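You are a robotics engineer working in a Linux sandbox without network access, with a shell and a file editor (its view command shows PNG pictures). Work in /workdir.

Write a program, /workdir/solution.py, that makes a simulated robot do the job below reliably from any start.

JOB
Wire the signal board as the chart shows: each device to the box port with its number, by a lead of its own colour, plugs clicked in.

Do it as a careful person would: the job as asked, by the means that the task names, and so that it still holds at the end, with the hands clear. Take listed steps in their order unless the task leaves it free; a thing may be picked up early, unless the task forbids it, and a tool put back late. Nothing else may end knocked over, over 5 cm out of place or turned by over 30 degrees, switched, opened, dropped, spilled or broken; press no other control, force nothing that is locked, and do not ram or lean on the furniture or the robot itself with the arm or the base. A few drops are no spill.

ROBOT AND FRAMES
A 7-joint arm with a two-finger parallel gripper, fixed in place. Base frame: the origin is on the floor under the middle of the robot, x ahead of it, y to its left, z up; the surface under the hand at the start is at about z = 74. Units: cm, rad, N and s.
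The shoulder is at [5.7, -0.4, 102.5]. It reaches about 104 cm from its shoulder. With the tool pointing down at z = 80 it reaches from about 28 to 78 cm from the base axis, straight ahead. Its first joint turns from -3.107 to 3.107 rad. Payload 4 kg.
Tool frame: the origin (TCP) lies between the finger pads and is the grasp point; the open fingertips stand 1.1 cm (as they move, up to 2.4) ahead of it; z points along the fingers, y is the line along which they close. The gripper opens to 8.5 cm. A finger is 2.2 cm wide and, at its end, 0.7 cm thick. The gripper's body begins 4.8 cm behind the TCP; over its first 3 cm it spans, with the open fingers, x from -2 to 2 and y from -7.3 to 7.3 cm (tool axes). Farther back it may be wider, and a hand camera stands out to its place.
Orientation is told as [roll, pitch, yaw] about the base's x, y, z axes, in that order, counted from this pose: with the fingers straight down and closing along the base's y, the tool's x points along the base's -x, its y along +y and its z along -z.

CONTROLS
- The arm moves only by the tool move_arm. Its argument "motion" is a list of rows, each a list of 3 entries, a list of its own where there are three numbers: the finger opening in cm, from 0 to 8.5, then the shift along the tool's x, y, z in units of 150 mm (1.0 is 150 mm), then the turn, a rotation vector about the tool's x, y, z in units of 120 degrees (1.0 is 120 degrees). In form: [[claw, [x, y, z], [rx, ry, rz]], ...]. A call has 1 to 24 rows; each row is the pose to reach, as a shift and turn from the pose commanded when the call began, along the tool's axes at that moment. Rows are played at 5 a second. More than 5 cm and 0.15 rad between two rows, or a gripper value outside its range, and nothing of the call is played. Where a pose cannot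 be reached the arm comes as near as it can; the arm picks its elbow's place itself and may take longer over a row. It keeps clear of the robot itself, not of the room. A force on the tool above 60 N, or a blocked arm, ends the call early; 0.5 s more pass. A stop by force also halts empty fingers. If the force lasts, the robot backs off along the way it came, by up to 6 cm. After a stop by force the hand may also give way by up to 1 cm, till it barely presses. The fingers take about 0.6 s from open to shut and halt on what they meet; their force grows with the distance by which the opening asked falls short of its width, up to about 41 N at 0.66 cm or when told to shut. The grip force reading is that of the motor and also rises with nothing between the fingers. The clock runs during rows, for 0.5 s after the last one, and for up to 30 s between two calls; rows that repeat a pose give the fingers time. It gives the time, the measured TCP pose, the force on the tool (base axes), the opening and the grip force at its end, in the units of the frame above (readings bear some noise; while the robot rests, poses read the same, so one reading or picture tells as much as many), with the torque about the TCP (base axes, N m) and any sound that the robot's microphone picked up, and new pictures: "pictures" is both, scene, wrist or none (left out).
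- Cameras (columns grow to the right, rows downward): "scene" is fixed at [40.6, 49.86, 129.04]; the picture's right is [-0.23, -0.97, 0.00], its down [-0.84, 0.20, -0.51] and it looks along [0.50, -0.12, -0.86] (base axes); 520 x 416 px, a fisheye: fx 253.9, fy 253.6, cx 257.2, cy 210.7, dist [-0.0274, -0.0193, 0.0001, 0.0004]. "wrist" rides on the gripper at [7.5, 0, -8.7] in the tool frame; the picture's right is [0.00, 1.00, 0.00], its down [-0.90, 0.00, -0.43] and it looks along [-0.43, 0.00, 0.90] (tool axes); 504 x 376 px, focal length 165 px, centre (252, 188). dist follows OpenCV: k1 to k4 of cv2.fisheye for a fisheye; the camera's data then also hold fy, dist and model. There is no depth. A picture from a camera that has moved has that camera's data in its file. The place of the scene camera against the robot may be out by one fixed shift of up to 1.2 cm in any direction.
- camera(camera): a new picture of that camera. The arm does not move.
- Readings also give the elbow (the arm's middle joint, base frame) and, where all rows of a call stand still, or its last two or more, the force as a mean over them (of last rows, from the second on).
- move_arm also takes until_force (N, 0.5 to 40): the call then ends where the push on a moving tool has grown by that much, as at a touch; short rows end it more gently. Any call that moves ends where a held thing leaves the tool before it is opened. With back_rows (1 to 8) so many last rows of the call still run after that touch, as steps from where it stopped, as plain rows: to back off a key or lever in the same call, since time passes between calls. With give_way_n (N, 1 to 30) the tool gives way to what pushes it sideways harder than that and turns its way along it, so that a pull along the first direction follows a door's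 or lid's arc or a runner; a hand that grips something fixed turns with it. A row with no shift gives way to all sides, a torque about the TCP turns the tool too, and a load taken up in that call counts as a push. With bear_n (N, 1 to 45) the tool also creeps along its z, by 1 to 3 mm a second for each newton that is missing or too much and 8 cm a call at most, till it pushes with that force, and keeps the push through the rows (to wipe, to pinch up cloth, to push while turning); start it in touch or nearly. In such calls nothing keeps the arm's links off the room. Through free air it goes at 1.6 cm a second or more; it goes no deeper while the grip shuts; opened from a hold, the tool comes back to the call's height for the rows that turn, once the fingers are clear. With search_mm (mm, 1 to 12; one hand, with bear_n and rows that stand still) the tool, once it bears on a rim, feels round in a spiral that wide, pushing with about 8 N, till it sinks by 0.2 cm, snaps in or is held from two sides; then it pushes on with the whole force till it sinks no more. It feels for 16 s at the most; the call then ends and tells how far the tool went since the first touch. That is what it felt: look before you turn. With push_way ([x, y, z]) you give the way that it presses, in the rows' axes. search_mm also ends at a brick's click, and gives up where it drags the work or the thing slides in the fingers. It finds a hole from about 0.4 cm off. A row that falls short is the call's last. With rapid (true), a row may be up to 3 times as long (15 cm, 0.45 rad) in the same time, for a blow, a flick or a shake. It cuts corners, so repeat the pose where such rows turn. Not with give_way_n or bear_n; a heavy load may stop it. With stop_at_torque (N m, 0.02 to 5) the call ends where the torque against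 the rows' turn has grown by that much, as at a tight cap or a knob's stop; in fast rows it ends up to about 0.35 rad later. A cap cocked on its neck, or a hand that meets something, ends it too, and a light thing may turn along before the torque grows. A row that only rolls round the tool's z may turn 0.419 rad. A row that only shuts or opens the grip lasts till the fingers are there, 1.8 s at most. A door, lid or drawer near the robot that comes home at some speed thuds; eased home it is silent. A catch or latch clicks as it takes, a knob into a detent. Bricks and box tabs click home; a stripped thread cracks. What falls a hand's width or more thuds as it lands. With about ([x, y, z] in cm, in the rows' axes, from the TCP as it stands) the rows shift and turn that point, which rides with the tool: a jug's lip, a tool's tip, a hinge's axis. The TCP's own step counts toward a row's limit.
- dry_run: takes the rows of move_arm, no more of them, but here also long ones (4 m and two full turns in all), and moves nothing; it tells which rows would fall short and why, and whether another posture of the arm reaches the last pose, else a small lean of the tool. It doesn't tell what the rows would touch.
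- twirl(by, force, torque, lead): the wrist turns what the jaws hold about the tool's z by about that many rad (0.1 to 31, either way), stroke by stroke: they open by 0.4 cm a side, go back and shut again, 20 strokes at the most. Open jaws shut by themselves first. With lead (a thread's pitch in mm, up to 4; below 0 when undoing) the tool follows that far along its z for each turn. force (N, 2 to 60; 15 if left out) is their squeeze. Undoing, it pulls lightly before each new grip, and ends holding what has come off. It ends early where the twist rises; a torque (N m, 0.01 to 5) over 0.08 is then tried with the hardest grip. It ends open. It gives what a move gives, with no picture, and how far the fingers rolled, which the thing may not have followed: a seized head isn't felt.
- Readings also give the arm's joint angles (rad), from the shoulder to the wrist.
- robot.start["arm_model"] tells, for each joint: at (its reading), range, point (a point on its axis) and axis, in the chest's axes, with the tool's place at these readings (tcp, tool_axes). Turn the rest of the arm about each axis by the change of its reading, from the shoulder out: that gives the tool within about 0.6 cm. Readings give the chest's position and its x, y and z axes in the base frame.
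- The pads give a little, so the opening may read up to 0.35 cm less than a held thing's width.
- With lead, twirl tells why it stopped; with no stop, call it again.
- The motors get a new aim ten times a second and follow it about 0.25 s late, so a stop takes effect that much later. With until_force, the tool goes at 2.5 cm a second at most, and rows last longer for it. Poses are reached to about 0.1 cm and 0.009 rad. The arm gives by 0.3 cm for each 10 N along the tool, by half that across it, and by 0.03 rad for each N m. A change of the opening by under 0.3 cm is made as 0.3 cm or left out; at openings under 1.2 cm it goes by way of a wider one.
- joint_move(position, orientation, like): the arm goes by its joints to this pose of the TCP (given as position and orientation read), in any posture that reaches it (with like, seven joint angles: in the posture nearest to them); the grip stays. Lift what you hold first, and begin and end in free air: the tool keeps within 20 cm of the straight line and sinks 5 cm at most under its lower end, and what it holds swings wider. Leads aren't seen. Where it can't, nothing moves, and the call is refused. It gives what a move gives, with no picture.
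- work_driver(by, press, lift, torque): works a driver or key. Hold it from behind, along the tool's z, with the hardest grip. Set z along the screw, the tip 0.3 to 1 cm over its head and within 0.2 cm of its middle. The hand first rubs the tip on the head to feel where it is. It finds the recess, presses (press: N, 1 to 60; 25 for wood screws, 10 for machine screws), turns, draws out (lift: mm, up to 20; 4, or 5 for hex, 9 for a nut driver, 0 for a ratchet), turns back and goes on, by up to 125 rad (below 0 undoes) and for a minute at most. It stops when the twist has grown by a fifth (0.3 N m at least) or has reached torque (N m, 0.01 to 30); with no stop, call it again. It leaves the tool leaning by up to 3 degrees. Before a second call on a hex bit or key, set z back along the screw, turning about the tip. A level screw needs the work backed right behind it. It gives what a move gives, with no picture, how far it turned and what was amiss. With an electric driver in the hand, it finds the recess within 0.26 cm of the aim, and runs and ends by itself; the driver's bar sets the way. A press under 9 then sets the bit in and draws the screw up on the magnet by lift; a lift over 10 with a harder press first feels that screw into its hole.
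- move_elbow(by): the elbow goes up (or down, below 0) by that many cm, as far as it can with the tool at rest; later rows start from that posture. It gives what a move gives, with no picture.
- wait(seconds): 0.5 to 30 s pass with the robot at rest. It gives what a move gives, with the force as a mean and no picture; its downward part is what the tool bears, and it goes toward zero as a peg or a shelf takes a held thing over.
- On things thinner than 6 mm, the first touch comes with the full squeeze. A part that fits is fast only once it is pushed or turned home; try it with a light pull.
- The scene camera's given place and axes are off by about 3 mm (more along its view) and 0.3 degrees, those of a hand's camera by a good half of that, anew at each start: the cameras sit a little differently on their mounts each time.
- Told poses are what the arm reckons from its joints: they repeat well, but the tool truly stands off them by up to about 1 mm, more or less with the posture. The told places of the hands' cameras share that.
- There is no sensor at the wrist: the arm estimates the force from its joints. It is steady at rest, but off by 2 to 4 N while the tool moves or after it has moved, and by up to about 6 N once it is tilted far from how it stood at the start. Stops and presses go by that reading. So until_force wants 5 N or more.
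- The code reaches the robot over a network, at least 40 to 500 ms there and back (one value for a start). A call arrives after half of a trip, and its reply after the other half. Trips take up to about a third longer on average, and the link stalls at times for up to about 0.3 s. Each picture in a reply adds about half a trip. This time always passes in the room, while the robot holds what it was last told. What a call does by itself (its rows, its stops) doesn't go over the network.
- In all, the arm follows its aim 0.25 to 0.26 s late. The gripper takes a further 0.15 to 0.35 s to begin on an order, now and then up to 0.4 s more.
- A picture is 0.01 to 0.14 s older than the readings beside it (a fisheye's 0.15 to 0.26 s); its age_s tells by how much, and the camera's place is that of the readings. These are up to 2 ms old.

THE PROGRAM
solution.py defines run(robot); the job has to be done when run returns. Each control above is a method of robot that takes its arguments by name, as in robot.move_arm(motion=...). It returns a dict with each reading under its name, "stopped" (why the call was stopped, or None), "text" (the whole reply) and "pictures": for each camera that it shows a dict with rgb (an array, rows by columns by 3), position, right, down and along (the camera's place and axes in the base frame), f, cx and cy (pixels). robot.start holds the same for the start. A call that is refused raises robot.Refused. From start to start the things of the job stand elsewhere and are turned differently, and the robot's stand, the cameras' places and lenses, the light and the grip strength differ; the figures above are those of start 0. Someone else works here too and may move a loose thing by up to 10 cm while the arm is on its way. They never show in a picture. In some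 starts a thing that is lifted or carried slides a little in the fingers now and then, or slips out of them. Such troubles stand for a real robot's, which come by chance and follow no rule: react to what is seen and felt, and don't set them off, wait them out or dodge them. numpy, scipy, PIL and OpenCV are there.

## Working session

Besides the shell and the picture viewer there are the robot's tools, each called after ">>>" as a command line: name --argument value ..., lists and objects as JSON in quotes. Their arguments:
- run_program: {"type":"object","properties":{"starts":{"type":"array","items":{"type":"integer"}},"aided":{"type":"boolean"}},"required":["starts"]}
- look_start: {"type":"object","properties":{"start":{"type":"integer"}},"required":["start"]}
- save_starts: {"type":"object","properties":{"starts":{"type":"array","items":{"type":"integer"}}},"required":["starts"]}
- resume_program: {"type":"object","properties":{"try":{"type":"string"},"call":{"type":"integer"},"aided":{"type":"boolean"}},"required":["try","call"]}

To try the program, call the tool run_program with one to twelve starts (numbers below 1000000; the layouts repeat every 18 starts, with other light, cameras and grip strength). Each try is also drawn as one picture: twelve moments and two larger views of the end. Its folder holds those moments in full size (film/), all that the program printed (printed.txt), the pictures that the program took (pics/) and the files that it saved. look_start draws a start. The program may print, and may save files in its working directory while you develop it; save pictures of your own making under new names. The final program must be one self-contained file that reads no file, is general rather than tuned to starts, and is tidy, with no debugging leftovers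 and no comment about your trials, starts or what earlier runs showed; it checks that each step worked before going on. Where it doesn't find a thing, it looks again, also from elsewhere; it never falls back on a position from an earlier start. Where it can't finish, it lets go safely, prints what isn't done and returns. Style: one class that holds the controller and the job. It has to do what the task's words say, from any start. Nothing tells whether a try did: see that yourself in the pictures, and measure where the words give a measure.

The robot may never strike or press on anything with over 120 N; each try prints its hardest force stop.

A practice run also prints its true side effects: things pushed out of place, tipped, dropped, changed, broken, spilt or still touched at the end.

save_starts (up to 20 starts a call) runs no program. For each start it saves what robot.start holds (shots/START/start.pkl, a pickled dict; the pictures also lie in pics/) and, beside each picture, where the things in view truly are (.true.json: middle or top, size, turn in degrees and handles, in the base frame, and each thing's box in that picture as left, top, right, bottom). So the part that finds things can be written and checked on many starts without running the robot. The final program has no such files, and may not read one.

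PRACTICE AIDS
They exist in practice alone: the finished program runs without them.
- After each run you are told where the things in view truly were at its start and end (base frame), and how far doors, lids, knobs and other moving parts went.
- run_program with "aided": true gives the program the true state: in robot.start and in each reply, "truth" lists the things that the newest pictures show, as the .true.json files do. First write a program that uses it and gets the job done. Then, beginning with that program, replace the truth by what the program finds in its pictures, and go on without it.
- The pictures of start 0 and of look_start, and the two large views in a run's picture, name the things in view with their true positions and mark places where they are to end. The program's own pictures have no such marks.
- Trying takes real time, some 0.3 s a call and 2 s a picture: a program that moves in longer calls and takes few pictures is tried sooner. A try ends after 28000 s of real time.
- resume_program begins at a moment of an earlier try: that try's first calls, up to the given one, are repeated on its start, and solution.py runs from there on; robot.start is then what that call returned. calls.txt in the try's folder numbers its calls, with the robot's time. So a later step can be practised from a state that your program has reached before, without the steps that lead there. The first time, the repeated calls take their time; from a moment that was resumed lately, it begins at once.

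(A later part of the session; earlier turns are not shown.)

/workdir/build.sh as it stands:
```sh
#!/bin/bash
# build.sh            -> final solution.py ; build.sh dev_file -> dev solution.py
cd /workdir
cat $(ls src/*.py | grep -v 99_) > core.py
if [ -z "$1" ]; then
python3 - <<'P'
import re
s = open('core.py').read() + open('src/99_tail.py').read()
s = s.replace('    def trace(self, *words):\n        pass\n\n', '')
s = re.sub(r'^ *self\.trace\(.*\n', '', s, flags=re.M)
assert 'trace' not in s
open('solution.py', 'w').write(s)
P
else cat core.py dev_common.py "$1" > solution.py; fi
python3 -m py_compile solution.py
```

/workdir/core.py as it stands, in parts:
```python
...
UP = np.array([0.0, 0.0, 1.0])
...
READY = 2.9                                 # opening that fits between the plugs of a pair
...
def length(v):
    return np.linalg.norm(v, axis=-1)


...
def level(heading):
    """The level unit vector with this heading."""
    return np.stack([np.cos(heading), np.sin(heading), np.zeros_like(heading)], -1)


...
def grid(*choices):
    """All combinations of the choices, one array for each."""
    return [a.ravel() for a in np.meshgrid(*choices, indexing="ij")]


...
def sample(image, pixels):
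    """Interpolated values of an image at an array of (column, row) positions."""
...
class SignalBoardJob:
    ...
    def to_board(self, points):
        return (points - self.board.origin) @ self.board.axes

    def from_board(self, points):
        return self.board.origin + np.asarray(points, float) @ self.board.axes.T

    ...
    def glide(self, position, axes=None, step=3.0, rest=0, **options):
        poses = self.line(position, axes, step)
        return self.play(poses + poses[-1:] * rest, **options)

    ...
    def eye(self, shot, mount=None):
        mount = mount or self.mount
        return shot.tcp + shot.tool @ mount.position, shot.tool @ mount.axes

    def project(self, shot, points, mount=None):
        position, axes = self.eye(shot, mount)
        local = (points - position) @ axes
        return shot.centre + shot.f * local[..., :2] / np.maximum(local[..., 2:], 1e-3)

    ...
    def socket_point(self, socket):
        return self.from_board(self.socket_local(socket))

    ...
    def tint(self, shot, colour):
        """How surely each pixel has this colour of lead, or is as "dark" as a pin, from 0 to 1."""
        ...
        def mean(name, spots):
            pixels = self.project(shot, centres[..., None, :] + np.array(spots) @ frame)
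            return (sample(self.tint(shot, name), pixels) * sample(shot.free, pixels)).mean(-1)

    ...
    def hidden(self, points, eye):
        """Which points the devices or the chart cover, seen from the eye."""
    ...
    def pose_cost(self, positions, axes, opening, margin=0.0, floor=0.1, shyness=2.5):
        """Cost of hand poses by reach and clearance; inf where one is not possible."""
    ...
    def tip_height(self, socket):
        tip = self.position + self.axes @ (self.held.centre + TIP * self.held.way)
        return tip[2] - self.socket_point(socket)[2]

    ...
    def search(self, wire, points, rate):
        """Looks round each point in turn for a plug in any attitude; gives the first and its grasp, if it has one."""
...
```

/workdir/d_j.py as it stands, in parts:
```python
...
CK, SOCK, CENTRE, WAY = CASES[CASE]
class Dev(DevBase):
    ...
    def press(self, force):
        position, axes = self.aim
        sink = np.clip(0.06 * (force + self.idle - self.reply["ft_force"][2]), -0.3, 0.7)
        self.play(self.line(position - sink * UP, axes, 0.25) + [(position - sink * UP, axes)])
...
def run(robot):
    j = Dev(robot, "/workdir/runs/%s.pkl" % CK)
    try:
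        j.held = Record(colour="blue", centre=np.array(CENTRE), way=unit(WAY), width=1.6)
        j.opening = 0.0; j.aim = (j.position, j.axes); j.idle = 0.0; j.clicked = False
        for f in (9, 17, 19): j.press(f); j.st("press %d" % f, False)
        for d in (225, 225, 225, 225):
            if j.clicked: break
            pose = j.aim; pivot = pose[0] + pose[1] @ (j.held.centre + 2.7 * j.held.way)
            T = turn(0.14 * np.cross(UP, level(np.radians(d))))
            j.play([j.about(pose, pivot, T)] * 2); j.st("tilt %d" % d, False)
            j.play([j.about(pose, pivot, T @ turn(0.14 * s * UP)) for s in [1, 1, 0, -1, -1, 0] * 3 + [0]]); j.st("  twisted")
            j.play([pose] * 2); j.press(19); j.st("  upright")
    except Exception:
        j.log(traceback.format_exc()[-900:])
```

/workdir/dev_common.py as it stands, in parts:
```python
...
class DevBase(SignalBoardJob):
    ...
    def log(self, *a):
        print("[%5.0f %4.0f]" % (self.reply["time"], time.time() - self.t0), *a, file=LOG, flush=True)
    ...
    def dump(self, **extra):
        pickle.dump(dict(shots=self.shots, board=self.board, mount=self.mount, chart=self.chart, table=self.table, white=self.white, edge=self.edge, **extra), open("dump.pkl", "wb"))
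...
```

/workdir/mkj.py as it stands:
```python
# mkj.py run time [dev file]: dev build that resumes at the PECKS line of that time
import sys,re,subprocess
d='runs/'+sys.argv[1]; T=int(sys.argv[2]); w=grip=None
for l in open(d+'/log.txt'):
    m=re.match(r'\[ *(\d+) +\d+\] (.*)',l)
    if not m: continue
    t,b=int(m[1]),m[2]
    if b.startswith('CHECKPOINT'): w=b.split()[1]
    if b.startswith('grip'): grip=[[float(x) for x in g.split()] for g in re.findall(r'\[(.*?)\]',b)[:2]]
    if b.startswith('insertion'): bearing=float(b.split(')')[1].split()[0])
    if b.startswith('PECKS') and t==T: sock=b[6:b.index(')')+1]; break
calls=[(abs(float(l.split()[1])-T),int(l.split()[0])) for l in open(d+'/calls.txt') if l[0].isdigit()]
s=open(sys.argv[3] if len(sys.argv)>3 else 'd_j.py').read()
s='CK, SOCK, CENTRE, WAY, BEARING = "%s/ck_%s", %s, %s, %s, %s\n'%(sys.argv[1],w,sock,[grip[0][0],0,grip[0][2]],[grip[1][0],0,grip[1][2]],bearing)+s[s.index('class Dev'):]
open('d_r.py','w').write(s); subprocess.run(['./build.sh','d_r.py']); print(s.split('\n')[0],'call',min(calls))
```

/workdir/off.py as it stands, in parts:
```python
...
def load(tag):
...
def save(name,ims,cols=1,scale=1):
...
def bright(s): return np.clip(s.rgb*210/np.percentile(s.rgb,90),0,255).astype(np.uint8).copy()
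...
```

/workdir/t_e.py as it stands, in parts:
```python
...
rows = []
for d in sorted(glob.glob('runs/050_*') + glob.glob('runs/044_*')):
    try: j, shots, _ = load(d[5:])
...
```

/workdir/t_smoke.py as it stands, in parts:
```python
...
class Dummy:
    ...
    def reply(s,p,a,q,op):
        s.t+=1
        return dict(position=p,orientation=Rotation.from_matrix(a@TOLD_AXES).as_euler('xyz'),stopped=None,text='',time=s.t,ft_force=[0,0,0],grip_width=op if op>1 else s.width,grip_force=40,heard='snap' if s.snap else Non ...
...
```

```bash
cd /workdir; for s in 58 41 42 44 45; do python3 sm.py 060 $s | grep -E "NOCLICK" | cut -c1-900; done; python3 sm.py 050 | grep -E " x |\(s" | cut -c1-330
```

```text
 w1@97/204s pick h+1 d3:1/3 B(-10.8 -3 h165 p-26) p1:2/10 NOCLICK p1:1(s-0.44)/2 
 w7@704/1539s pick(crude) set h+1 d5:1/3 B(-9.1 -10 h157 p-33) p7:2/10 NOCLICK p7:1/10 NOCLICK p7:1/10 NOCLICK p7:1/10 NOCLICK p7:1/10 NOCLICK !plug did not click in#127 set B(-10.5 -4 h170 p-23) p7:2/10 NOCLICK p7:1/10 NOCLICK p7:1/10 NOCLICK p7:1/10 NOCLICK p7:1/10 NOCLICK !plug did not click in#129 set B(-9.9 -11 h-140 p-25) p7:1/4 
 w8@994/2135s pick(crude) set set e h+0 d7:1/4 B(-7.2 -20 h178 p0)crude set B(-9.5 -12 h123 p0) p8:2(s0.35)/10 NOCLICK x p8:9/6 looked #151 END 18
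 w7@538/1338s pick set h+1 d5:1/6 B(-6.3 -11 h-169 p-20)crude e set B(-9.9 -1 h137 p-17) p7:1/10 NOCLICK x x p7:1/10 NOCLICK p7:2/10 NOCLICK !plug did not click in#93 set B(-9.9 -5 h-100 p-18) p7:1/10 NOCLICK p7:1/10 NOCLICK p7:1/10 NOCLICK p7:1/10 NOCLICK p7:1/10 NOCLICK !plug did not click in#95 set B:none#97 unseen bend 1.0 #97 HEARD pop call 887 h?#98 d5:1/4 e B:none#112 unseen bend 1.0 #112 HEARD pop call 944 h-1 d5:1/6 e B(-9.1 -6 h135 p-36) p7:2/10 NOCLICK p7:1(s-0.51)/4 
 w1@81/192s pick(crude) set h+0 d3:1/3 B(-9.8 6 h132 p-20) p1:1/10 NOCLICK p1:1/10 NOCLICK x p1:1/10 NOCLICK p1:2/10 NOCLICK !plug did not click in#23 set B(-7.0 13 h-149 p-21)crude e e set B(-6.6 11 h-117 p-31) p1:1/3 SNAG [0. 0. 9.] [ 0.15 -0.12 -5.65] #27 SNAG [0. 0. 5.] [-0.02  0.03 -1.59] #27 PRESS ('port', 1) #27/5 NOCLICK SNAG [0. 0. 9.] [ 0.06 -0.03 -5.24] #27 SNAG [0. 0. 5.] [ 0.    0.01 -1.07] #27 PRESS ('port', 1) #27/5 NOCLICK SNAG [0. 0. 9.] [ 0.07 -0.07 -5.34] #27 SNAG [0. 0. 5.] [-0.02  0.03 -1.2 ] #27 PRESS ('port', 1) #27/5 NOCLICK SNAG [0. 0. 9.] [ 0.1   0.04 -4.86] #27 SNAG [0. 0. 5.] [ 0.02 -0.07 -0.92] #27 PRESS ('port', 1) #27/5 NOCLICK SNAG [0. 0. 9.] [ 0.16 -0.01 -5.02] #27 SNAG [0. 0. 5.] [-0.07  0.02 -1.05] #27 PRESS ('port', 1) #27/5 NOCLICK SNAG [0. 0. 9.] [ 0.12 -0.05 -4.89] #27 SNAG [0. 0. 5.] [-0.04 -0.01 -1.03] #27 PRESS ('port', 1) #27/5 NOCLICK SNAG [0. 
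 w2@427/989s pick h+0 d0:1/3 PRESS ('port', 1) #31/5 NOCLICK SNAG [0. 0. 9.] [ 0.04 -0.01 -6.31] #31 SNAG [0. 0. 5.] [-0.13  0.07 -2.22] #31 SNAG [ 5.33 -3.71 -0.02] [-3.4   2.26 -0.06] #31 SNAG [0. 0. 0.] [ 0.02 -0.08  0.12] #31 SNAG [-3.28  2.29  6.01] [ 1.12 -0.87 -2.05] #31 HEARD pop call 484 HEARD thud call 486 EMPTY ('device', 3) #34 looked #34 PRESS ('port', 1) #34/5 NOCLICK B(-2.5 10 h173 p-25) p2:2/6 B:none#40 unseen bend -1.0 #40 HEARD pop call 548 h+7 d3:1/10 NOCLICK d3:1/3 e e B(-11.0 7 h172 p-22) p1:1/4 
 w7@457/979s pick(crude) pick(crude) set e h-3 d5:1/3 B(-7.6 -10 h-177 p-30)crude set B(-12.8 -1 h98 p-27) p7:3(s0.26) SLIP/4 NOCLICK !plug slipped out of fingers#73 e B(6.9 -10 h-51 p23)crude !fingers did not close on plug alone#83 B(4.2 -14 h-89 p-2) MET !fingers met something beside plug#89 B:none#89 unseen bend 1.0 #89 HEARD pop call 609 h?#90 d5:1/2 B(-7.9 -2 h45 p0)crude set B(-7.8 -1 h49 p0)crude set B(-7.7 4 h49 p0)crude !fingers did not close on plug alone#96 B(-7.8 4 h46 p0)crude set B:none#98 unseen bend 1.0 #98 HEARD pop call 684 h?#99 d5:1/6 STOPPED
 w2@221/466s pick(crude) e set h+1 d0:1/3 B(-8.4 5 h169 p-36) x p2:2/2 
 w5@443/875s pick(crude) set h-0 e d6:2(s0.3)/3 B(-8.9 -17 h177 p-27) p5:1/3 
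 w2@160/366s pick e MET !fingers met something beside plug#26 h+0 d0:3(s0.31)/2 B(-5.5 10 h-178 p-43)crude set B(-11.1 18 h132 p-23) p2:2/3 
 w7@525/1204s pick h-2 d5:1/2 B(-6.6 -10 h173 p-19)crude set B(-10.3 1 h88 p0) p7:1(s1.01)/2 
 w0@26/57s pick h-0 d1:1/3 B(-9.9 7 h149 p-24) x p0:1/10 NOCLICK !plug has turned in fingers#14 set e B:none#18 unseen bend -1.0 #18 HEARD pop call 134 h+7 d1:1/3 B:none#21 unseen bend -1.0 #21 HEARD pop call 161 h+4 d1:1/3 B(-7.4 4 h127 p-24) p0:1/2 
 w8@787/1630s pick(crude) set set h-0 x x x x !plug did not click in#116 set h-4 d7:1/8 e B(-7.3 -10 h-154 p-37) e p8:2/4 looked #136 END 18
 w3@231/491s pick e h+3 d2:1/8 B:none#56 tail(-20 5 -4) HEARD pop call 314 h+4 x d2:1/7 B(-8.4 6 h137 p-15) p3:9/4 
 w6@411/886s pick h-0 d8:1/3 B(-13.9 -25 h172 p-8) p6:2/3 SNAG 6.5 True [0.9 2.9 1.4] #58 SNAG 0.0 False [4.2 4.4 2.8] #58 PRESS ('port', 6) #58 HEARD pop call 475/5 NOCLICK EMPTY ('device', 8) #59 looked #64 B:none#66 unseen bend -1.0 #66 HEARD pop call 510 h-5 d8:1/2 B(-9.6 -13 h175 p-12) p6:1(s1.31)/10 NOCLICK p6:3(s1.0)/6 NO
 w1@132/260s pick pick e h-1 d5:1/3 B(-9.2 -14 h-168 p-25) x p7:1/3 SNAG 6.5 False [-3.8 -6.2 -0.7] #33 PRESS ('port', 7) #33/5 NOCLICK PRESS ('device', 5) #33/5 NOCLICK 
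 w4@442/878s pick(crude) set HEARD thud call 492 SLIP !t tool; commanded pose is now measured one#78 SLIP !t tool; commanded pose is now measured one#83 e h+0 x d4:3/3 B(-8.5 8 h-169 p-33) p4:2/3 
 w6@682/1323s pick(crude) set set set h+0 d0:1/3 B(-8.8 10 h164 p-42) x p2:1/3 
 w8@878/1685s pick h-0 d1:1/3 B(-6.5 7 h153 p-37) p0:1/3 EMPTY ('device', 3) #136 looked #139 e B:none#157 tail(9 -1 17) HEARD pop call 1002 HEARD pop, thud, thud call 1003 SLIP !t tool; commanded pose is now measured one#157 EMPTY ('device', 1) #160 EMPTY ('device', 6) #161 looked #163 e e B:none#181 unseen bend -1.0 #181 MET !
 w7@723/1491s pick(crude) set set set h+0 e x d5:1/5 B(-6.7 -11 h165 p-43) p7:1/3 
```

```bash
cd /workdir; python3 - <<'P'
from off import *
j,shots,D=load('060_start61'); P=j.socket_point(('device',1)); ims=[]
for k in range(100,len(shots)):
    s=shots[k]; px=j.project(s,P); e=j.eye(s)[0]-P
    if 45<px[0]<460 and 40<px[1]<330 and sample(s.free,px[None])[0]>0.5 and length(e)<32:
        c=px.astype(int); im=cv2.copyMakeBorder(bright(s),80,80,80,80,0)[c[1]+20:c[1]+140,c[0]+20:c[0]+140]
        im=cv2.resize(im,None,fx=2.4,fy=2.4,interpolation=cv2.INTER_CUBIC); cv2.putText(im,'#%d %s'%(k,j.to_board(j.eye(s)[0]).round()),(4,16),0,0.5,(255,0,255),2); ims.append(im)
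print(len(ims)); save('s',ims[::max(1,len(ims)//12)][:12],4,1)
P
```

```text
26
```

View /workdir/v/s.png

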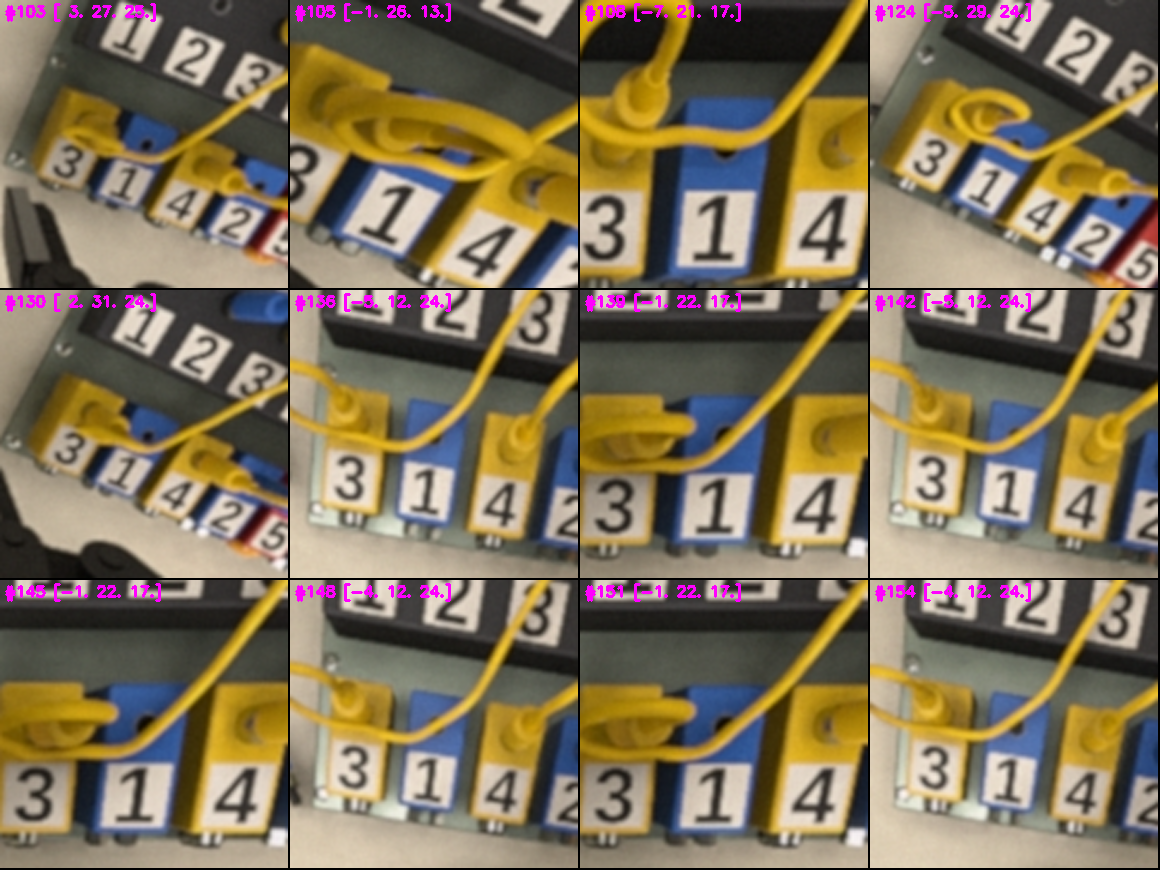

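```bash
cd /workdir; python3 - <<'P'
s=open('d_j.py').read()
a=s.index('        for f in (9, 17, 19)'); b=s.index('    except Exception')
s=s[:a]+'''        hole, axes = j.aim; hole = hole - j.tip_height(SOCK) * UP
        for d in (None, 0, 180, -90, 45, -135, -45, 135, 90):
            if d is not None:
                entry = j.board.axes @ (3.4 * level(np.radians(d)) * [1, j.sweep, 0])
                if not np.isfinite(j.pose_cost((hole + entry)[None], axes[None], READY - 0.5)[0]): entry *= 0.6
                if not np.isfinite(j.pose_cost((hole + entry)[None], axes[None], READY - 0.5)[0]): j.log("skip", d); continue
                j.glide(hole + 7 * UP, axes, step=1.2); j.glide(hole + entry + 7 * UP, step=1.2)
                j.glide(hole + entry + 1.5 * UP, step=1.2)
                a = j.glide(hole + entry + 0.15 * UP, step=0.3, until_force=7)
                b = j.glide(hole + 0.15 * UP, step=0.3, rest=1, until_force=8)
                j.log("entry", d, a, b, j.position - hole)
                j.glide(hole - 0.4 * UP, axes, step=0.15)
            j.clicked = False; out = []
            for f in (9, 17, 19, 20):
                j.press(f); out.append("%.2f/%.0f" % (j.tip_height(SOCK), j.reply["ft_force"][2]))
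                if j.clicked: break
            j.log("  ", d, j.clicked, *out)
'''+s[b:]
open('d_j.py','w').write(s)
P
python3 mkj.py 060_start44 342
```

```text
CK, SOCK, CENTRE, WAY, BEARING = "060_start44/ck_w1", ('port', 1), [-0.03, 0, 2.02], [-0.91, 0, 0.4], -90.0 call (0.10000000000002274, 143)
```

>>> resume_program --try "060_start44" --call 143

```text
start 44: the program ran to its end; ended at 500 s after 81 calls; force stops 0; side effects: sb blue3 lead b is still touched; sb blue1 lead is still touched; picture: runs/067_start44/film.png
truly, at the start (base frame, cm): yellow lead middle [71.2, 29.1, 74.3]; yellow plug middle [72.3, 21.5, 74.8], turned 18.0 degrees; yellow plug middle [75.5, 20.4, 74.8], turned 150.0 degrees; blue lead middle [46.9, 37.1, 74.3]; blue plug middle [48.4, 27.1, 74.8], turned 64.0 degrees; blue plug middle [51.6, 28.2, 74.8], turned 170.0 degrees; yellow lead middle [74.2, 41.0, 74.3]; yellow plug middle [72.2, 31.1, 74.8], turned 15.0 degrees; yellow plug middle [75.6, 31.0, 74.8], turned 153.0 degrees; blue lead middle [60.8, 42.6, 74.3]; blue plug middle [57.5, 33.1, 74.8], turned 37.0 degrees; blue plug middle [60.8, 32.5, 74.8], turned 142.0 degrees; red lead middle [43.3, -2.8, 74.3]; red plug middle [43.7, 7.3, 74.8], turned -151.0 degrees; red plug middle [47.0, 6.6, 74.8], turned -50.0 degrees; blue lead middle [67.9, -33.2, 74.3]
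truly, at the end (base frame, cm): yellow lead middle [71.2, 29.1, 74.3]; yellow plug middle [72.3, 21.5, 74.8], turned 18.0 degrees; yellow plug middle [75.5, 20.4, 74.8], turned 150.0 degrees; blue lead middle [60.8, 12.6, 80.8]; blue plug middle [56.2, 14.6, 79.6], turned 88.0 degrees; blue plug middle [65.1, 18.4, 79.8], turned -34.0 degrees; yellow lead middle [74.2, 41.0, 74.3]; yellow plug middle [72.2, 31.1, 74.8], turned 15.0 degrees; yellow plug middle [75.6, 31.0, 74.8], turned 153.0 degrees; blue lead middle [61.3, 13.6, 82.4]; blue plug middle [56.3, 6.2, 79.6], turned 141.0 degrees; blue plug middle [65.3, 15.0, 80.7], turned -47.0 degrees; red lead middle [43.3, -2.9, 74.3]; red plug middle [43.6, 7.3, 74.8], turned -178.0 degrees; red plug middle [47.0, 6.5, 74.8], turned -36.0 degrees; blue lead middle [67.9, -33.2, 74.3]
```

```bash
cd /workdir; cat runs/067_start44/log.txt; python3 mkj.py 060_start58 308
```

```text
[  348   11]    None False -0.34/5 -0.59/11 -0.68/18 -0.69/20
[  360   26] entry 0 True True [ 0.04 -0.12  0.28]
[  368   40]    0 False -0.35/8 -0.57/10 -0.67/16 -0.69/20
[  379   67] entry 180 True True [-0.05 -0.1   0.14]
[  386   82]    180 True -0.31/5 -0.65/13 -1.11/10
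[  388   86] HEARD pop call 105
[  397   98] entry -90 True True [-0.03 -0.08  0.37]
[  405  111]    -90 False 0.31/10 0.24/14 -0.03/14 -0.04/20
[  416  127] entry 45 True True [ 0.02 -0.14  0.17]
[  424  137]    45 True -0.48/6 -0.63/13 -0.74/16 -1.10/15
[  427  140] HEARD pop call 125
[  436  155] entry -135 True True [-0.04 -0.12  0.13]
[  443  168]    -135 False -0.49/6 -0.63/13 -0.68/18 -0.68/20
[  455  187] entry -45 True True [-0.01 -0.17  0.18]
[  461  199]    -45 True -0.38/5 -0.67/12 -1.12/13
[  464  204] HEARD pop call 144
[  473  219] entry 135 True True [-0.04 -0.21  0.12]
[  479  235]    135 True -0.36/6 -0.65/12 -1.13/13
[  482  240] HEARD pop call 153
[  489  252] entry 90 False False [0.   2.13 1.67]
[  500  266]    90 False -0.02/9 -0.02/16 -0.03/18 -0.02/20
CK, SOCK, CENTRE, WAY, BEARING = "060_start58/ck_w1", ('port', 1), [0.07, 0, 1.99], [-0.87, 0, 0.5], -90.0 call (0.5, 145)
```

```bash
cd /workdir; sed -i 's/for d in (None, 0, 180, -90, 45, -135, -45, 135, 90)/for d in (None, 180, 45, -45, 135, 0, -135, -90)/' d_j.py; python3 mkj.py 060_start58 308
```

```text
CK, SOCK, CENTRE, WAY, BEARING = "060_start58/ck_w1", ('port', 1), [0.07, 0, 1.99], [-0.87, 0, 0.5], -90.0 call (0.5, 145)
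```

>>> resume_program --try "060_start58" --call 145

```text
start 58: the program ran to its end; ended at 424 s after 70 calls; force stops 0; side effects: sb blue3 lead b is still touched; picture: runs/068_start58/film.png
truly, at the start (base frame, cm): yellow lead middle [57.0, 43.5, 74.3]; yellow plug middle [55.3, 33.5, 74.8], turned 100.0 degrees; yellow plug middle [58.7, 33.5, 74.8], turned 161.0 degrees; blue lead middle [34.0, 33.6, 74.3]; blue plug middle [31.5, 23.8, 74.8], turned 42.0 degrees; blue plug middle [34.9, 23.6, 74.8], turned 147.0 degrees; yellow lead middle [69.9, 31.9, 74.3]; yellow plug middle [65.4, 22.8, 74.8], turned 93.0 degrees; yellow plug middle [68.7, 21.8, 74.8], turned 143.0 degrees; blue lead middle [49.9, 42.5, 74.3]; blue plug middle [48.5, 32.5, 74.8], turned 48.0 degrees; blue plug middle [51.9, 32.6, 74.8], turned 153.0 degrees; red lead middle [35.4, 5.5, 74.3]; red plug middle [34.0, 15.6, 74.8], turned -155.0 degrees; red plug middle [37.4, 15.4, 74.8], turned -29.0 degrees; blue lead middle [62.4, -22.6, 74.3]
truly, at the end (base frame, cm): yellow lead middle [57.0, 43.5, 74.3]; yellow plug middle [55.3, 33.5, 74.8], turned 100.0 degrees; yellow plug middle [58.7, 33.5, 74.8], turned 161.0 degrees; blue lead middle [53.5, 20.5, 80.7]; blue plug middle [46.2, 19.6, 79.6], turned 92.0 degrees; blue plug middle [55.3, 23.7, 79.6], turned -40.0 degrees; yellow lead middle [69.9, 31.9, 74.3]; yellow plug middle [65.4, 22.8, 74.8], turned 93.0 degrees; yellow plug middle [68.7, 21.8, 74.8], turned 143.0 degrees; blue lead middle [52.1, 17.9, 82.3]; blue plug middle [46.2, 11.2, 79.6], turned 122.0 degrees; blue plug middle [55.1, 19.8, 80.7], turned -49.0 degrees; red lead middle [33.9, 5.8, 74.3]; red plug middle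 [34.2, 15.7, 74.8], turned 176.0 degrees; red plug middle [37.3, 15.5, 74.8], turned -67.0 degrees; yellow lead middle [52.3, -27.5, 74.3]
```

```bash
cd /workdir; grep -v HEARD runs/068_start58/log.txt
```

```text
[  313    8]    None False -0.49/6 -0.67/16 -0.71/18 -0.71/20
[  323   26] entry 180 True True [ 0.02 -0.02  0.11]
[  328   36]    180 True -0.55/5 -0.73/15 -1.13/14
[  338   52] entry 45 True True [ 0.03 -0.04  0.05]
[  344   61]    45 True -0.52/6 -0.72/15 -1.11/12
[  354   76] entry -45 True True [-0.01  0.04  0.08]
[  359   84]    -45 True -0.54/5 -0.72/13 -1.16/14
[  370   96] entry 135 True True [-0.07  0.01  0.06]
[  376  105]    135 True -0.55/6 -0.70/15 -0.78/18 -1.16/14
[  386  117] entry 0 True True [-0.02 -0.04  0.03]
[  392  126]    0 True -0.46/7 -0.72/12 -1.19/13
[  402  139] entry -135 True True [-0.05 -0.08  0.02]
[  408  145]    -135 False -0.38/8 -0.52/17 -0.56/19 -0.58/20
[  418  157] entry -90 True True [-0.08  0.    0.27]
[  424  161]    -90 False 0.13/11 -0.08/13 -0.08/19 -0.09/20
```

```bash
cd /workdir; python3 sm.py 060 39 69 | cut -c1-1000; sed -n '/CHECKPOINT w3/,$p' runs/060_start39/log.txt | cut -c1-200 | head -42
```

```text
== start 39 
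 w0@26/62s pick h+0 d1:1/3 B(-8.3 9 h134 p-29) p0:1/4 
 w1@79/195s pick(crude) set e h+0 d3:1/2 B(-8.3 -4 h171 p-34) p1:1/3 
 w2@149/366s pick(crude) set h+0 d0:1/3 B(-8.5 12 h146 p-34) x p2:2/2 
 w3@245/590s pick(crude) set e h-1 d2:1/3 B(-6.5 8 h128 p-38)crude set B:none#43 unseen bend -1.0 #43 HEARD pop call 316 h-2 d2:1/2 B:none#46 unseen bend -1.0 #46 HEARD pop call 342 h-2 x d2:1/2 B:none#49 unseen bend -1.0 #49 HEARD pop call 392 h-2 d2:1/2 B:none#52 unseen bend -1.0 #52 HEARD pop call 418 h-2 d2:1/2 B:none#55 unseen bend -1.0 #55 HEARD pop call 444 h-2 d2:1/2 B:none#58 unseen bend -1.0 #58 HEARD pop call 470 h-2 d2:1/2 B:none#61 unseen bend -1.0 #61 HEARD pop call 496 h-2 d2:1/3 B:none#64 unseen bend -1.0 #64 HEARD pop call 523 h-4 d2:1/3 B:none#67 unseen bend -1.0 #67 HEARD pop call 550 h-2 d2:1/3 STOPPED
== start 69 
 w0@27/60s pick(crude) across #11 set h+0 d1:1/3 B(-10.6 14 h117 p-20)crude set B(-9.3 16 h108 p-7) p0:1/4 
 w1@114/271s pick(crude) set e h+2 d3:1/3 B(-7.2 -8 h-172 p-40) p1:1/3 
 w2@186/444s pick h+0 d0:1/3 B(-8.4 5 h-163 p-6)crude HEARD pop call 239 set EMPTY ('device', 0) #43 looked #43 e h-6 d0:1/4 e B:none#73 unseen bend 0.0 #73 HEARD pop call 340 h+4 d0:1/3 B:none#94 unseen bend 0.0 #94 HEARD pop call 403 h+3 d0:1/3 B:none#115 unseen bend 0.0 #115 HEARD pop call 466 h+2 d0:6/4 B:none#130 unseen bend 0.0 #130 HEARD pop call 529 h+3 d0:1/3 B:none#151 unseen bend 0.0 #151 e HEARD pop call 593 h+3 d0:1/3 B:none#172 unseen bend 0.0 #172 e HEARD pop call 657 h+3 d0:1/3 B:none#193 unseen bend 0.0 #193 e HEARD pop call 721 h+3 d0:1/3 B:none#214 unseen bend 0.0 #214 HEARD pop call 784 e h+3 d0:1/4 B:none#235 unseen bend 0.0 #235 HEARD pop call 849 e h+3 d0:1/3 STOPPED
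[  590  572] CHECKPOINT w3 call 245
[  590  572] insertion ('device', 2) 155.0 2.8 #32
[  595  578] chosen yellow [19.04 18.71 -3.2 ] -70.0 False -1.0 #33
[  604  588] measured [19.23 18.56  0.8 ] [-71.32  -0.  ] 0.99 #35
[  604  588] measured [22.39 19.62  0.8 ] [-70.38  -0.  ] 0.98 #35
[  616  596] closing #35
[  619  597] grip 1.57 25.5 [0.37 0.04 1.99] [ 0.91 -0.   -0.42] 4.8 [-71.31 -24.98   0.11] #35
[  633  618] set down [ 3.1 33.  -3.2] -20.0 -0.45 6.58 #35
[  633  619] insertion ('device', 2) 155.0 2.8 #35
[  644  634] measured [ 5.22 35.54  0.8 ] [-28.99  -0.  ] 1.0 #38
[  644  634] measured [ 3.46 32.78  0.8 ] [-31.03  -0.  ] 1.0 #38
[  649  637] elbow [ 1.26  0.91  0.56  1.21 -0.33  1.   -0.76] -> [ 1.07  0.86  0.17  1.2   0.04  0.97 -0.99] [0.   0.01 0.07] 5.2s
[  659  646] closing #38
[  661  649] grip 1.57 25.5 [-0.56  0.03  1.95] [0.64 0.01 0.77] -0.67 [-30.4   50.08  -0.4 ] #38
[  663  652] insertion ('device', 2) 155.0 2.68 #38
[  676  671] HANGS 0.52 [-0.75 -1.25] [-10.7  11.4   2.5] #39
[  676  671] hanging #39
[  694  695] PECKS ('device', 2) -0.02 [-0.46] [0. 0.] 6 #39
[  698  702] PUSH True -0.56/9 -0.72/15 -1.10/15 [ 0.06 -0.01] [-0.02 -0.02] #39
[  720  720] measured [-6.54  8.05  1.99] [128.06 -38.57] 0.92 #41
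[  720  720] FREE END [-10.7  11.4] (array([-6.54,  8.05,  1.99]), array([128.06, -38.57]), False) | unseen bend -1.0 #41
[  730  725] closing #41
[  732  727] grip 1.57 25.4 [-1.74  0.1   1.15] [ 0.7  -0.    0.71] 10.81 [142.13   4.93 -15.81] #41
[  745  748] set down [-11.03  11.63  -2.52] 107.4 0.0 0.71 #41
[  753  756] measured [-7.34  8.9   1.31] [112.51 -22.68] 0.97 #43
[  753  757] FREE END [-11.03  11.63] None | unseen bend -1.0 #43
[  753  757] insertion ('device', 2) 155.0 2.8 #43
[  764  764] closing #43
[  766  767] grip 1.57 25.9 [-0.37 -0.05  1.85] [ 0.65 -0.    0.76] 0.0 [155.19 -40.22   0.  ] #43
[  767  770] HEARD pop call 316
[  767  770] insertion ('device', 2) 155.0 2.8 #43
[  777  787] HANGS 0.89 [-2.25  0.75] [-12.2  12.4   2.5] #44
[  781  792] hanging #44
[  797  814] PECKS ('device', 2) 0.09 [-0.26] [0. 0.] 6 #44
[  801  818] PUSH True -0.53/6 -1.08/9 [-0.04  0.04] [-0.02  0.04] #44
[  821  841] measured [-6.07  9.99  1.29] [103.71 -22.75] 0.98 #46
[  821  842] FREE END [-12.2  12.4] None | unseen bend -1.0 #46
[  821  843] insertion ('device', 2) 155.0 2.8 #46
[  833  849] closing #46
[  835  851] grip 1.57 25.8 [-0.42  0.01  1.79] [ 0.65 -0.    0.76] 0.0 [154.9  -40.28  -0.23] #46
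[  836  853] HEARD pop call 342
[  836  853] insertion ('device', 2) 155.0 2.84 #46
```

```bash
cd /workdir; cat t_land.py; cat t_h.py
```

```text
import re,glob,sys,numpy as np,collections
rows=[]
for f in sorted(sum([glob.glob('runs/%s_*/log.txt'%r) for r in sys.argv[1:]],[])):
    h=None; seen=set()
    for l in open(f):
        if 'CHECKPOINT' in l: w=l.split()[-3]
        a=re.search(r"insertion \('device', (\d)\) (\S+)",l)
        if a: slot=int(a[1]); bearing=float(a[2])
        a=re.search(r"HANGS (\S+) \[(.*?)\] \[(.*?)\]",l)
        if a: h=[float(x) for x in a[3].split()]; hb=bearing
        if 'FREE END' in l and h:
            off=(h[1]-4.2*(4-slot))*-np.sign(hb)
            res='none' if 'None' in l else 'ok' if 'True' in l else 'crude'
            if w not in seen: rows.append((f[5:-8],w,hb,round(off),res)); seen.add(w)
            h=None
def tab(key):
    t=collections.defaultdict(collections.Counter)
    for r in rows: t[key(r)][r[4]]+=1
    for k in sorted(t): print(' ',k,dict(t[k]))
tab(lambda r:'off %s'%('<0' if r[3]<0 else '0-4' if r[3]<5 else '5-10' if r[3]<=10 else '>10'))
tab(lambda r:r[1])
tab(lambda r:'bearing %d'%(abs(r[2])//20*20))
import sys,re
from off import *
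j,shots,_=load(sys.argv[1]); ims=[]
for l in open(sorted(glob.glob('runs/*'+sys.argv[1]))[-1]+'/log.txt'):
    a=re.search(r"HANGS (\S+) \[(.*?)\] \[(.*?)\] #(\d+)",l)
    if a and a[4] in sys.argv[2:]:
        s=shots[int(a[4])]; e=np.array([float(x) for x in a[3].split()])-[0,0,0]; d=np.array([float(x) for x in a[2].split()]+[0])
        im=bright(s)
        for p,c in ((e,(0,255,0)),(e+d,(255,0,255))):
            cv2.circle(im,tuple(int(x) for x in j.project(s,j.from_board(p))),9,c,1)
        P=[np.round(j.to_board(np.array(t['centre'])),1) for t in s.truth if 'plug' in t['name'] and t['centre'][2]>75.5 and abs(t['centre'][2]-79.6)>0.15]
        print(a[4],'exp',e,'seen',e+d,'true',P,'hand',j.to_board(s.tcp),np.degrees(angles_of(s.tool)))
        ims.append(im)
save('s',ims,3)
```

```bash
cd /workdir; python3 t_land.py 050 060; python3 t_h.py 060_start69 32 53 74 95 116 152; python3 t_h.py 060_start45 90 99 
```

```text
  off 0-4 {'ok': 25, 'crude': 6}
  off 5-10 {'ok': 114, 'crude': 15, 'none': 2}
  off <0 {'ok': 16, 'none': 1, 'crude': 5}
  off >10 {'ok': 12}
  w0 {'ok': 21, 'crude': 3}
  w1 {'ok': 23, 'crude': 1}
  w2 {'ok': 18, 'crude': 5, 'none': 1}
  w3 {'ok': 17, 'crude': 5, 'none': 1}
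  w4 {'ok': 21}
  w5 {'ok': 18, 'crude': 2, 'none': 1}
  w6 {'ok': 20, 'crude': 1}
  w7 {'crude': 4, 'ok': 16}
  w8 {'crude': 5, 'ok': 13}
  bearing 100 {'ok': 16}
  bearing 120 {'ok': 31, 'crude': 3}
  bearing 140 {'ok': 79, 'crude': 16, 'none': 2}
  bearing 160 {'crude': 4, 'ok': 8}
  bearing 20 {'none': 1}
  bearing 80 {'ok': 33, 'crude': 3}
32 exp [-10.82  17.8    2.5 ] seen [-10.57  19.05   2.5 ] true [] hand [-12.81  25.29  26.54] [ 89.82 -14.32  -0.11]
53 exp [-10.82  11.8    2.5 ] seen [-17.07  11.8    2.5 ] true [] hand [-10.81  19.23  26.45] [ 89.93 -17.82  -0.11]
74 exp [-8.12 15.8   2.5 ] seen [-4.37 19.8   2.5 ] true [] hand [-8.07 23.3  26.56] [ 89.99 -14.44   0.  ]
95 exp [-7.32  8.8   2.5 ] seen [-4.32 11.3   2.5 ] true [] hand [-7.21 16.37 26.45] [ 90.27 -14.78   0.4 ]
116 exp [-7.32  3.8   2.5 ] seen [-5.07  2.3   2.5 ] true [] hand [-7.39 11.23 26.5 ] [ 89.99 -14.21  -0.  ]
152 exp [-7.32 15.8   2.5 ] seen [-4.32 19.8   2.5 ] true [] hand [-7.37 23.29 26.55] [ 90.1  -13.98  -0.  ]
90 exp [-10.7   6.8   2.5] seen [-7.7  2.8  2.5] true [] hand [-8.71 -0.61 26.47] [-89.87 -13.98   0.11]
99 exp [-10.7   8.8   2.5] seen [-4.45  9.55  2.5 ] true [] hand [-8.65  1.26 26.54] [-89.87 -13.92   0.  ]
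```

```bash
cd /workdir; cat > t_h2.py <<'P'
import sys,re
from off import *
# t_h2.py tag:id ...
ims=[]
for a in sys.argv[1:]:
    tag,ids=a.split(':'); j,shots,_=load(tag)
    for l in open(sorted(glob.glob('runs/*'+tag))[-1]+'/log.txt'):
        a=re.search(r"HANGS (\S+) \[(.*?)\] \[(.*?)\] #(\d+)",l)
        if a and a[4] in ids.split(','):
            s=shots[int(a[4])]; e=np.array([float(x) for x in a[3].split()]); d=np.array([float(x) for x in a[2].split()]+[0]); im=bright(s)
            for p,c in ((e,(0,255,0)),(e+d,(255,0,255))): cv2.circle(im,tuple(int(x) for x in j.project(s,j.from_board(p))),7,c,1)
            im=im[30:250,110:400].copy(); cv2.putText(im,tag[-2:]+' #'+a[4],(4,16),0,0.5,(255,0,255),2); ims.append(im)
save('s',ims,3,1.4)
P
python3 t_h2.py 060_start69:53,74,95,116 060_start45:90,99 060_start42:98 060_start61:147,153
```

```text
(no output)
```

View /workdir/v/s.png

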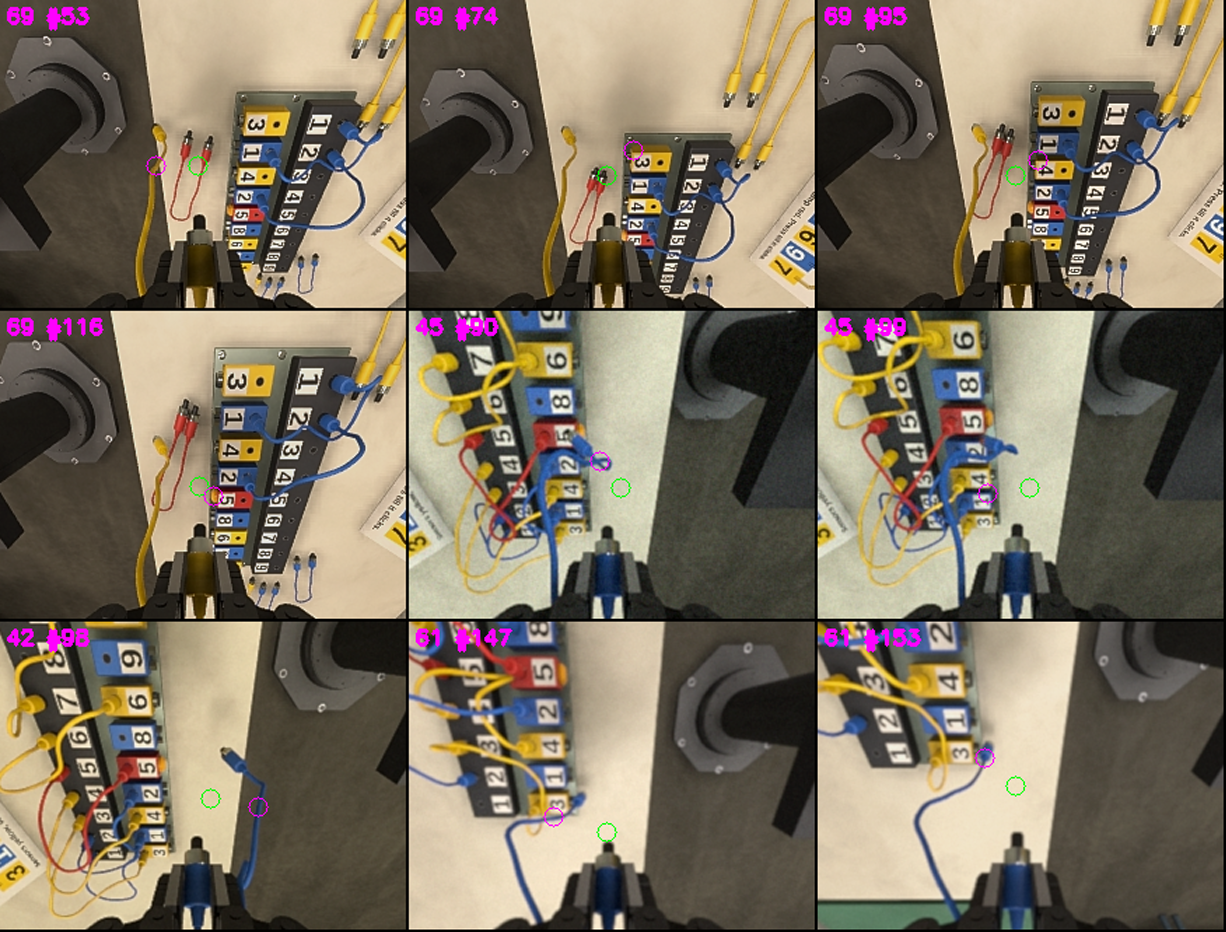

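```bash
cd /workdir; cp -r src src_060; cat > t_h3.py <<'P'
import sys,re,pickle,os
from off import *
if not os.path.exists('/tmp/hang.pkl'):
    data=[]
    for d in sorted(glob.glob('runs/050_*')+glob.glob('runs/060_*')):
        j,shots,_=load(d[5:]); colour=None
        for l in open(d+'/log.txt'):
            a=re.search(r"insertion \('device', (\d)\)",l)
            if a: colour={'Y':'yellow','B':'blue','R':'red'}['YBYBRBYBY'[int(a[1])]]
            a=re.search(r"HANGS (\S+) \[(.*?)\] \[(.*?)\] #(\d+)",l)
            if a:
                s=shots[int(a[4])]; s.truth=None
                data.append((d[5:8]+d[14:]+'#'+a[4],j,s,colour,np.array([float(x) for x in a[3].split()]),np.array([float(x) for x in a[2].split()]),float(a[1])))
    pickle.dump(data,open('/tmp/hang.pkl','wb'))
data=pickle.load(open('/tmp/hang.pkl','rb'))
def spot(self,shot,colour,expected):
    eye=self.eye(shot)[0]
    u, v = grid(*[np.arange(-11, 11.1, 0.25)]*2)
    centres = expected + np.column_stack([u, v, 0 * u]) @ self.board.axes.T
    circle = level(np.arange(18) * np.pi / 9)
    pixels = self.project(shot, centres[:, None, None] + np.array([0.45 * circle, 1.7 * circle]))
    inside, around = np.moveaxis(sample(self.tint(shot, colour) * shot.free, pixels),1,0)
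    hand=1-sample(shot.free,pixels[:,1])
    beyond = np.min([np.roll(np.maximum(around,hand), k, 1)[:, :12].max(1) for k in range(18)], 0)
    behind = centres + (centres - eye) * 0.3
    score = inside.mean(1) - 0.8 * around.mean(1) - 0.4 * beyond - 0.02 * np.hypot(u, v) - 0.35*self.hidden(behind,eye)
    k=np.argmax(score); return score[k],np.array([u[k],v[k]])
ims=[]
for tag,j,s,colour,e,old,sc in data:
    n,new=spot(j,s,colour,j.from_board(e))
    if length(new-old)>1.0 or n<0.5:
        im=bright(s)
        for p,c in ((e,(0,255,0)),(e+[*old,0],(0,255,255)),(e+[*new,0],(255,0,255))): cv2.circle(im,tuple(int(x) for x in j.project(s,j.from_board(p))),9,c,1)
        im=im[50:230,160:345].copy(); cv2.putText(im,'%s %s%.2f'%(tag[1:],colour[0],n),(2,12),0,0.42,(255,0,255),1); ims.append(im)
print(len(data),len(ims)); save('s',ims[:42],7,1.1)
P
python3 t_h3.py
```

```text
245 28
```

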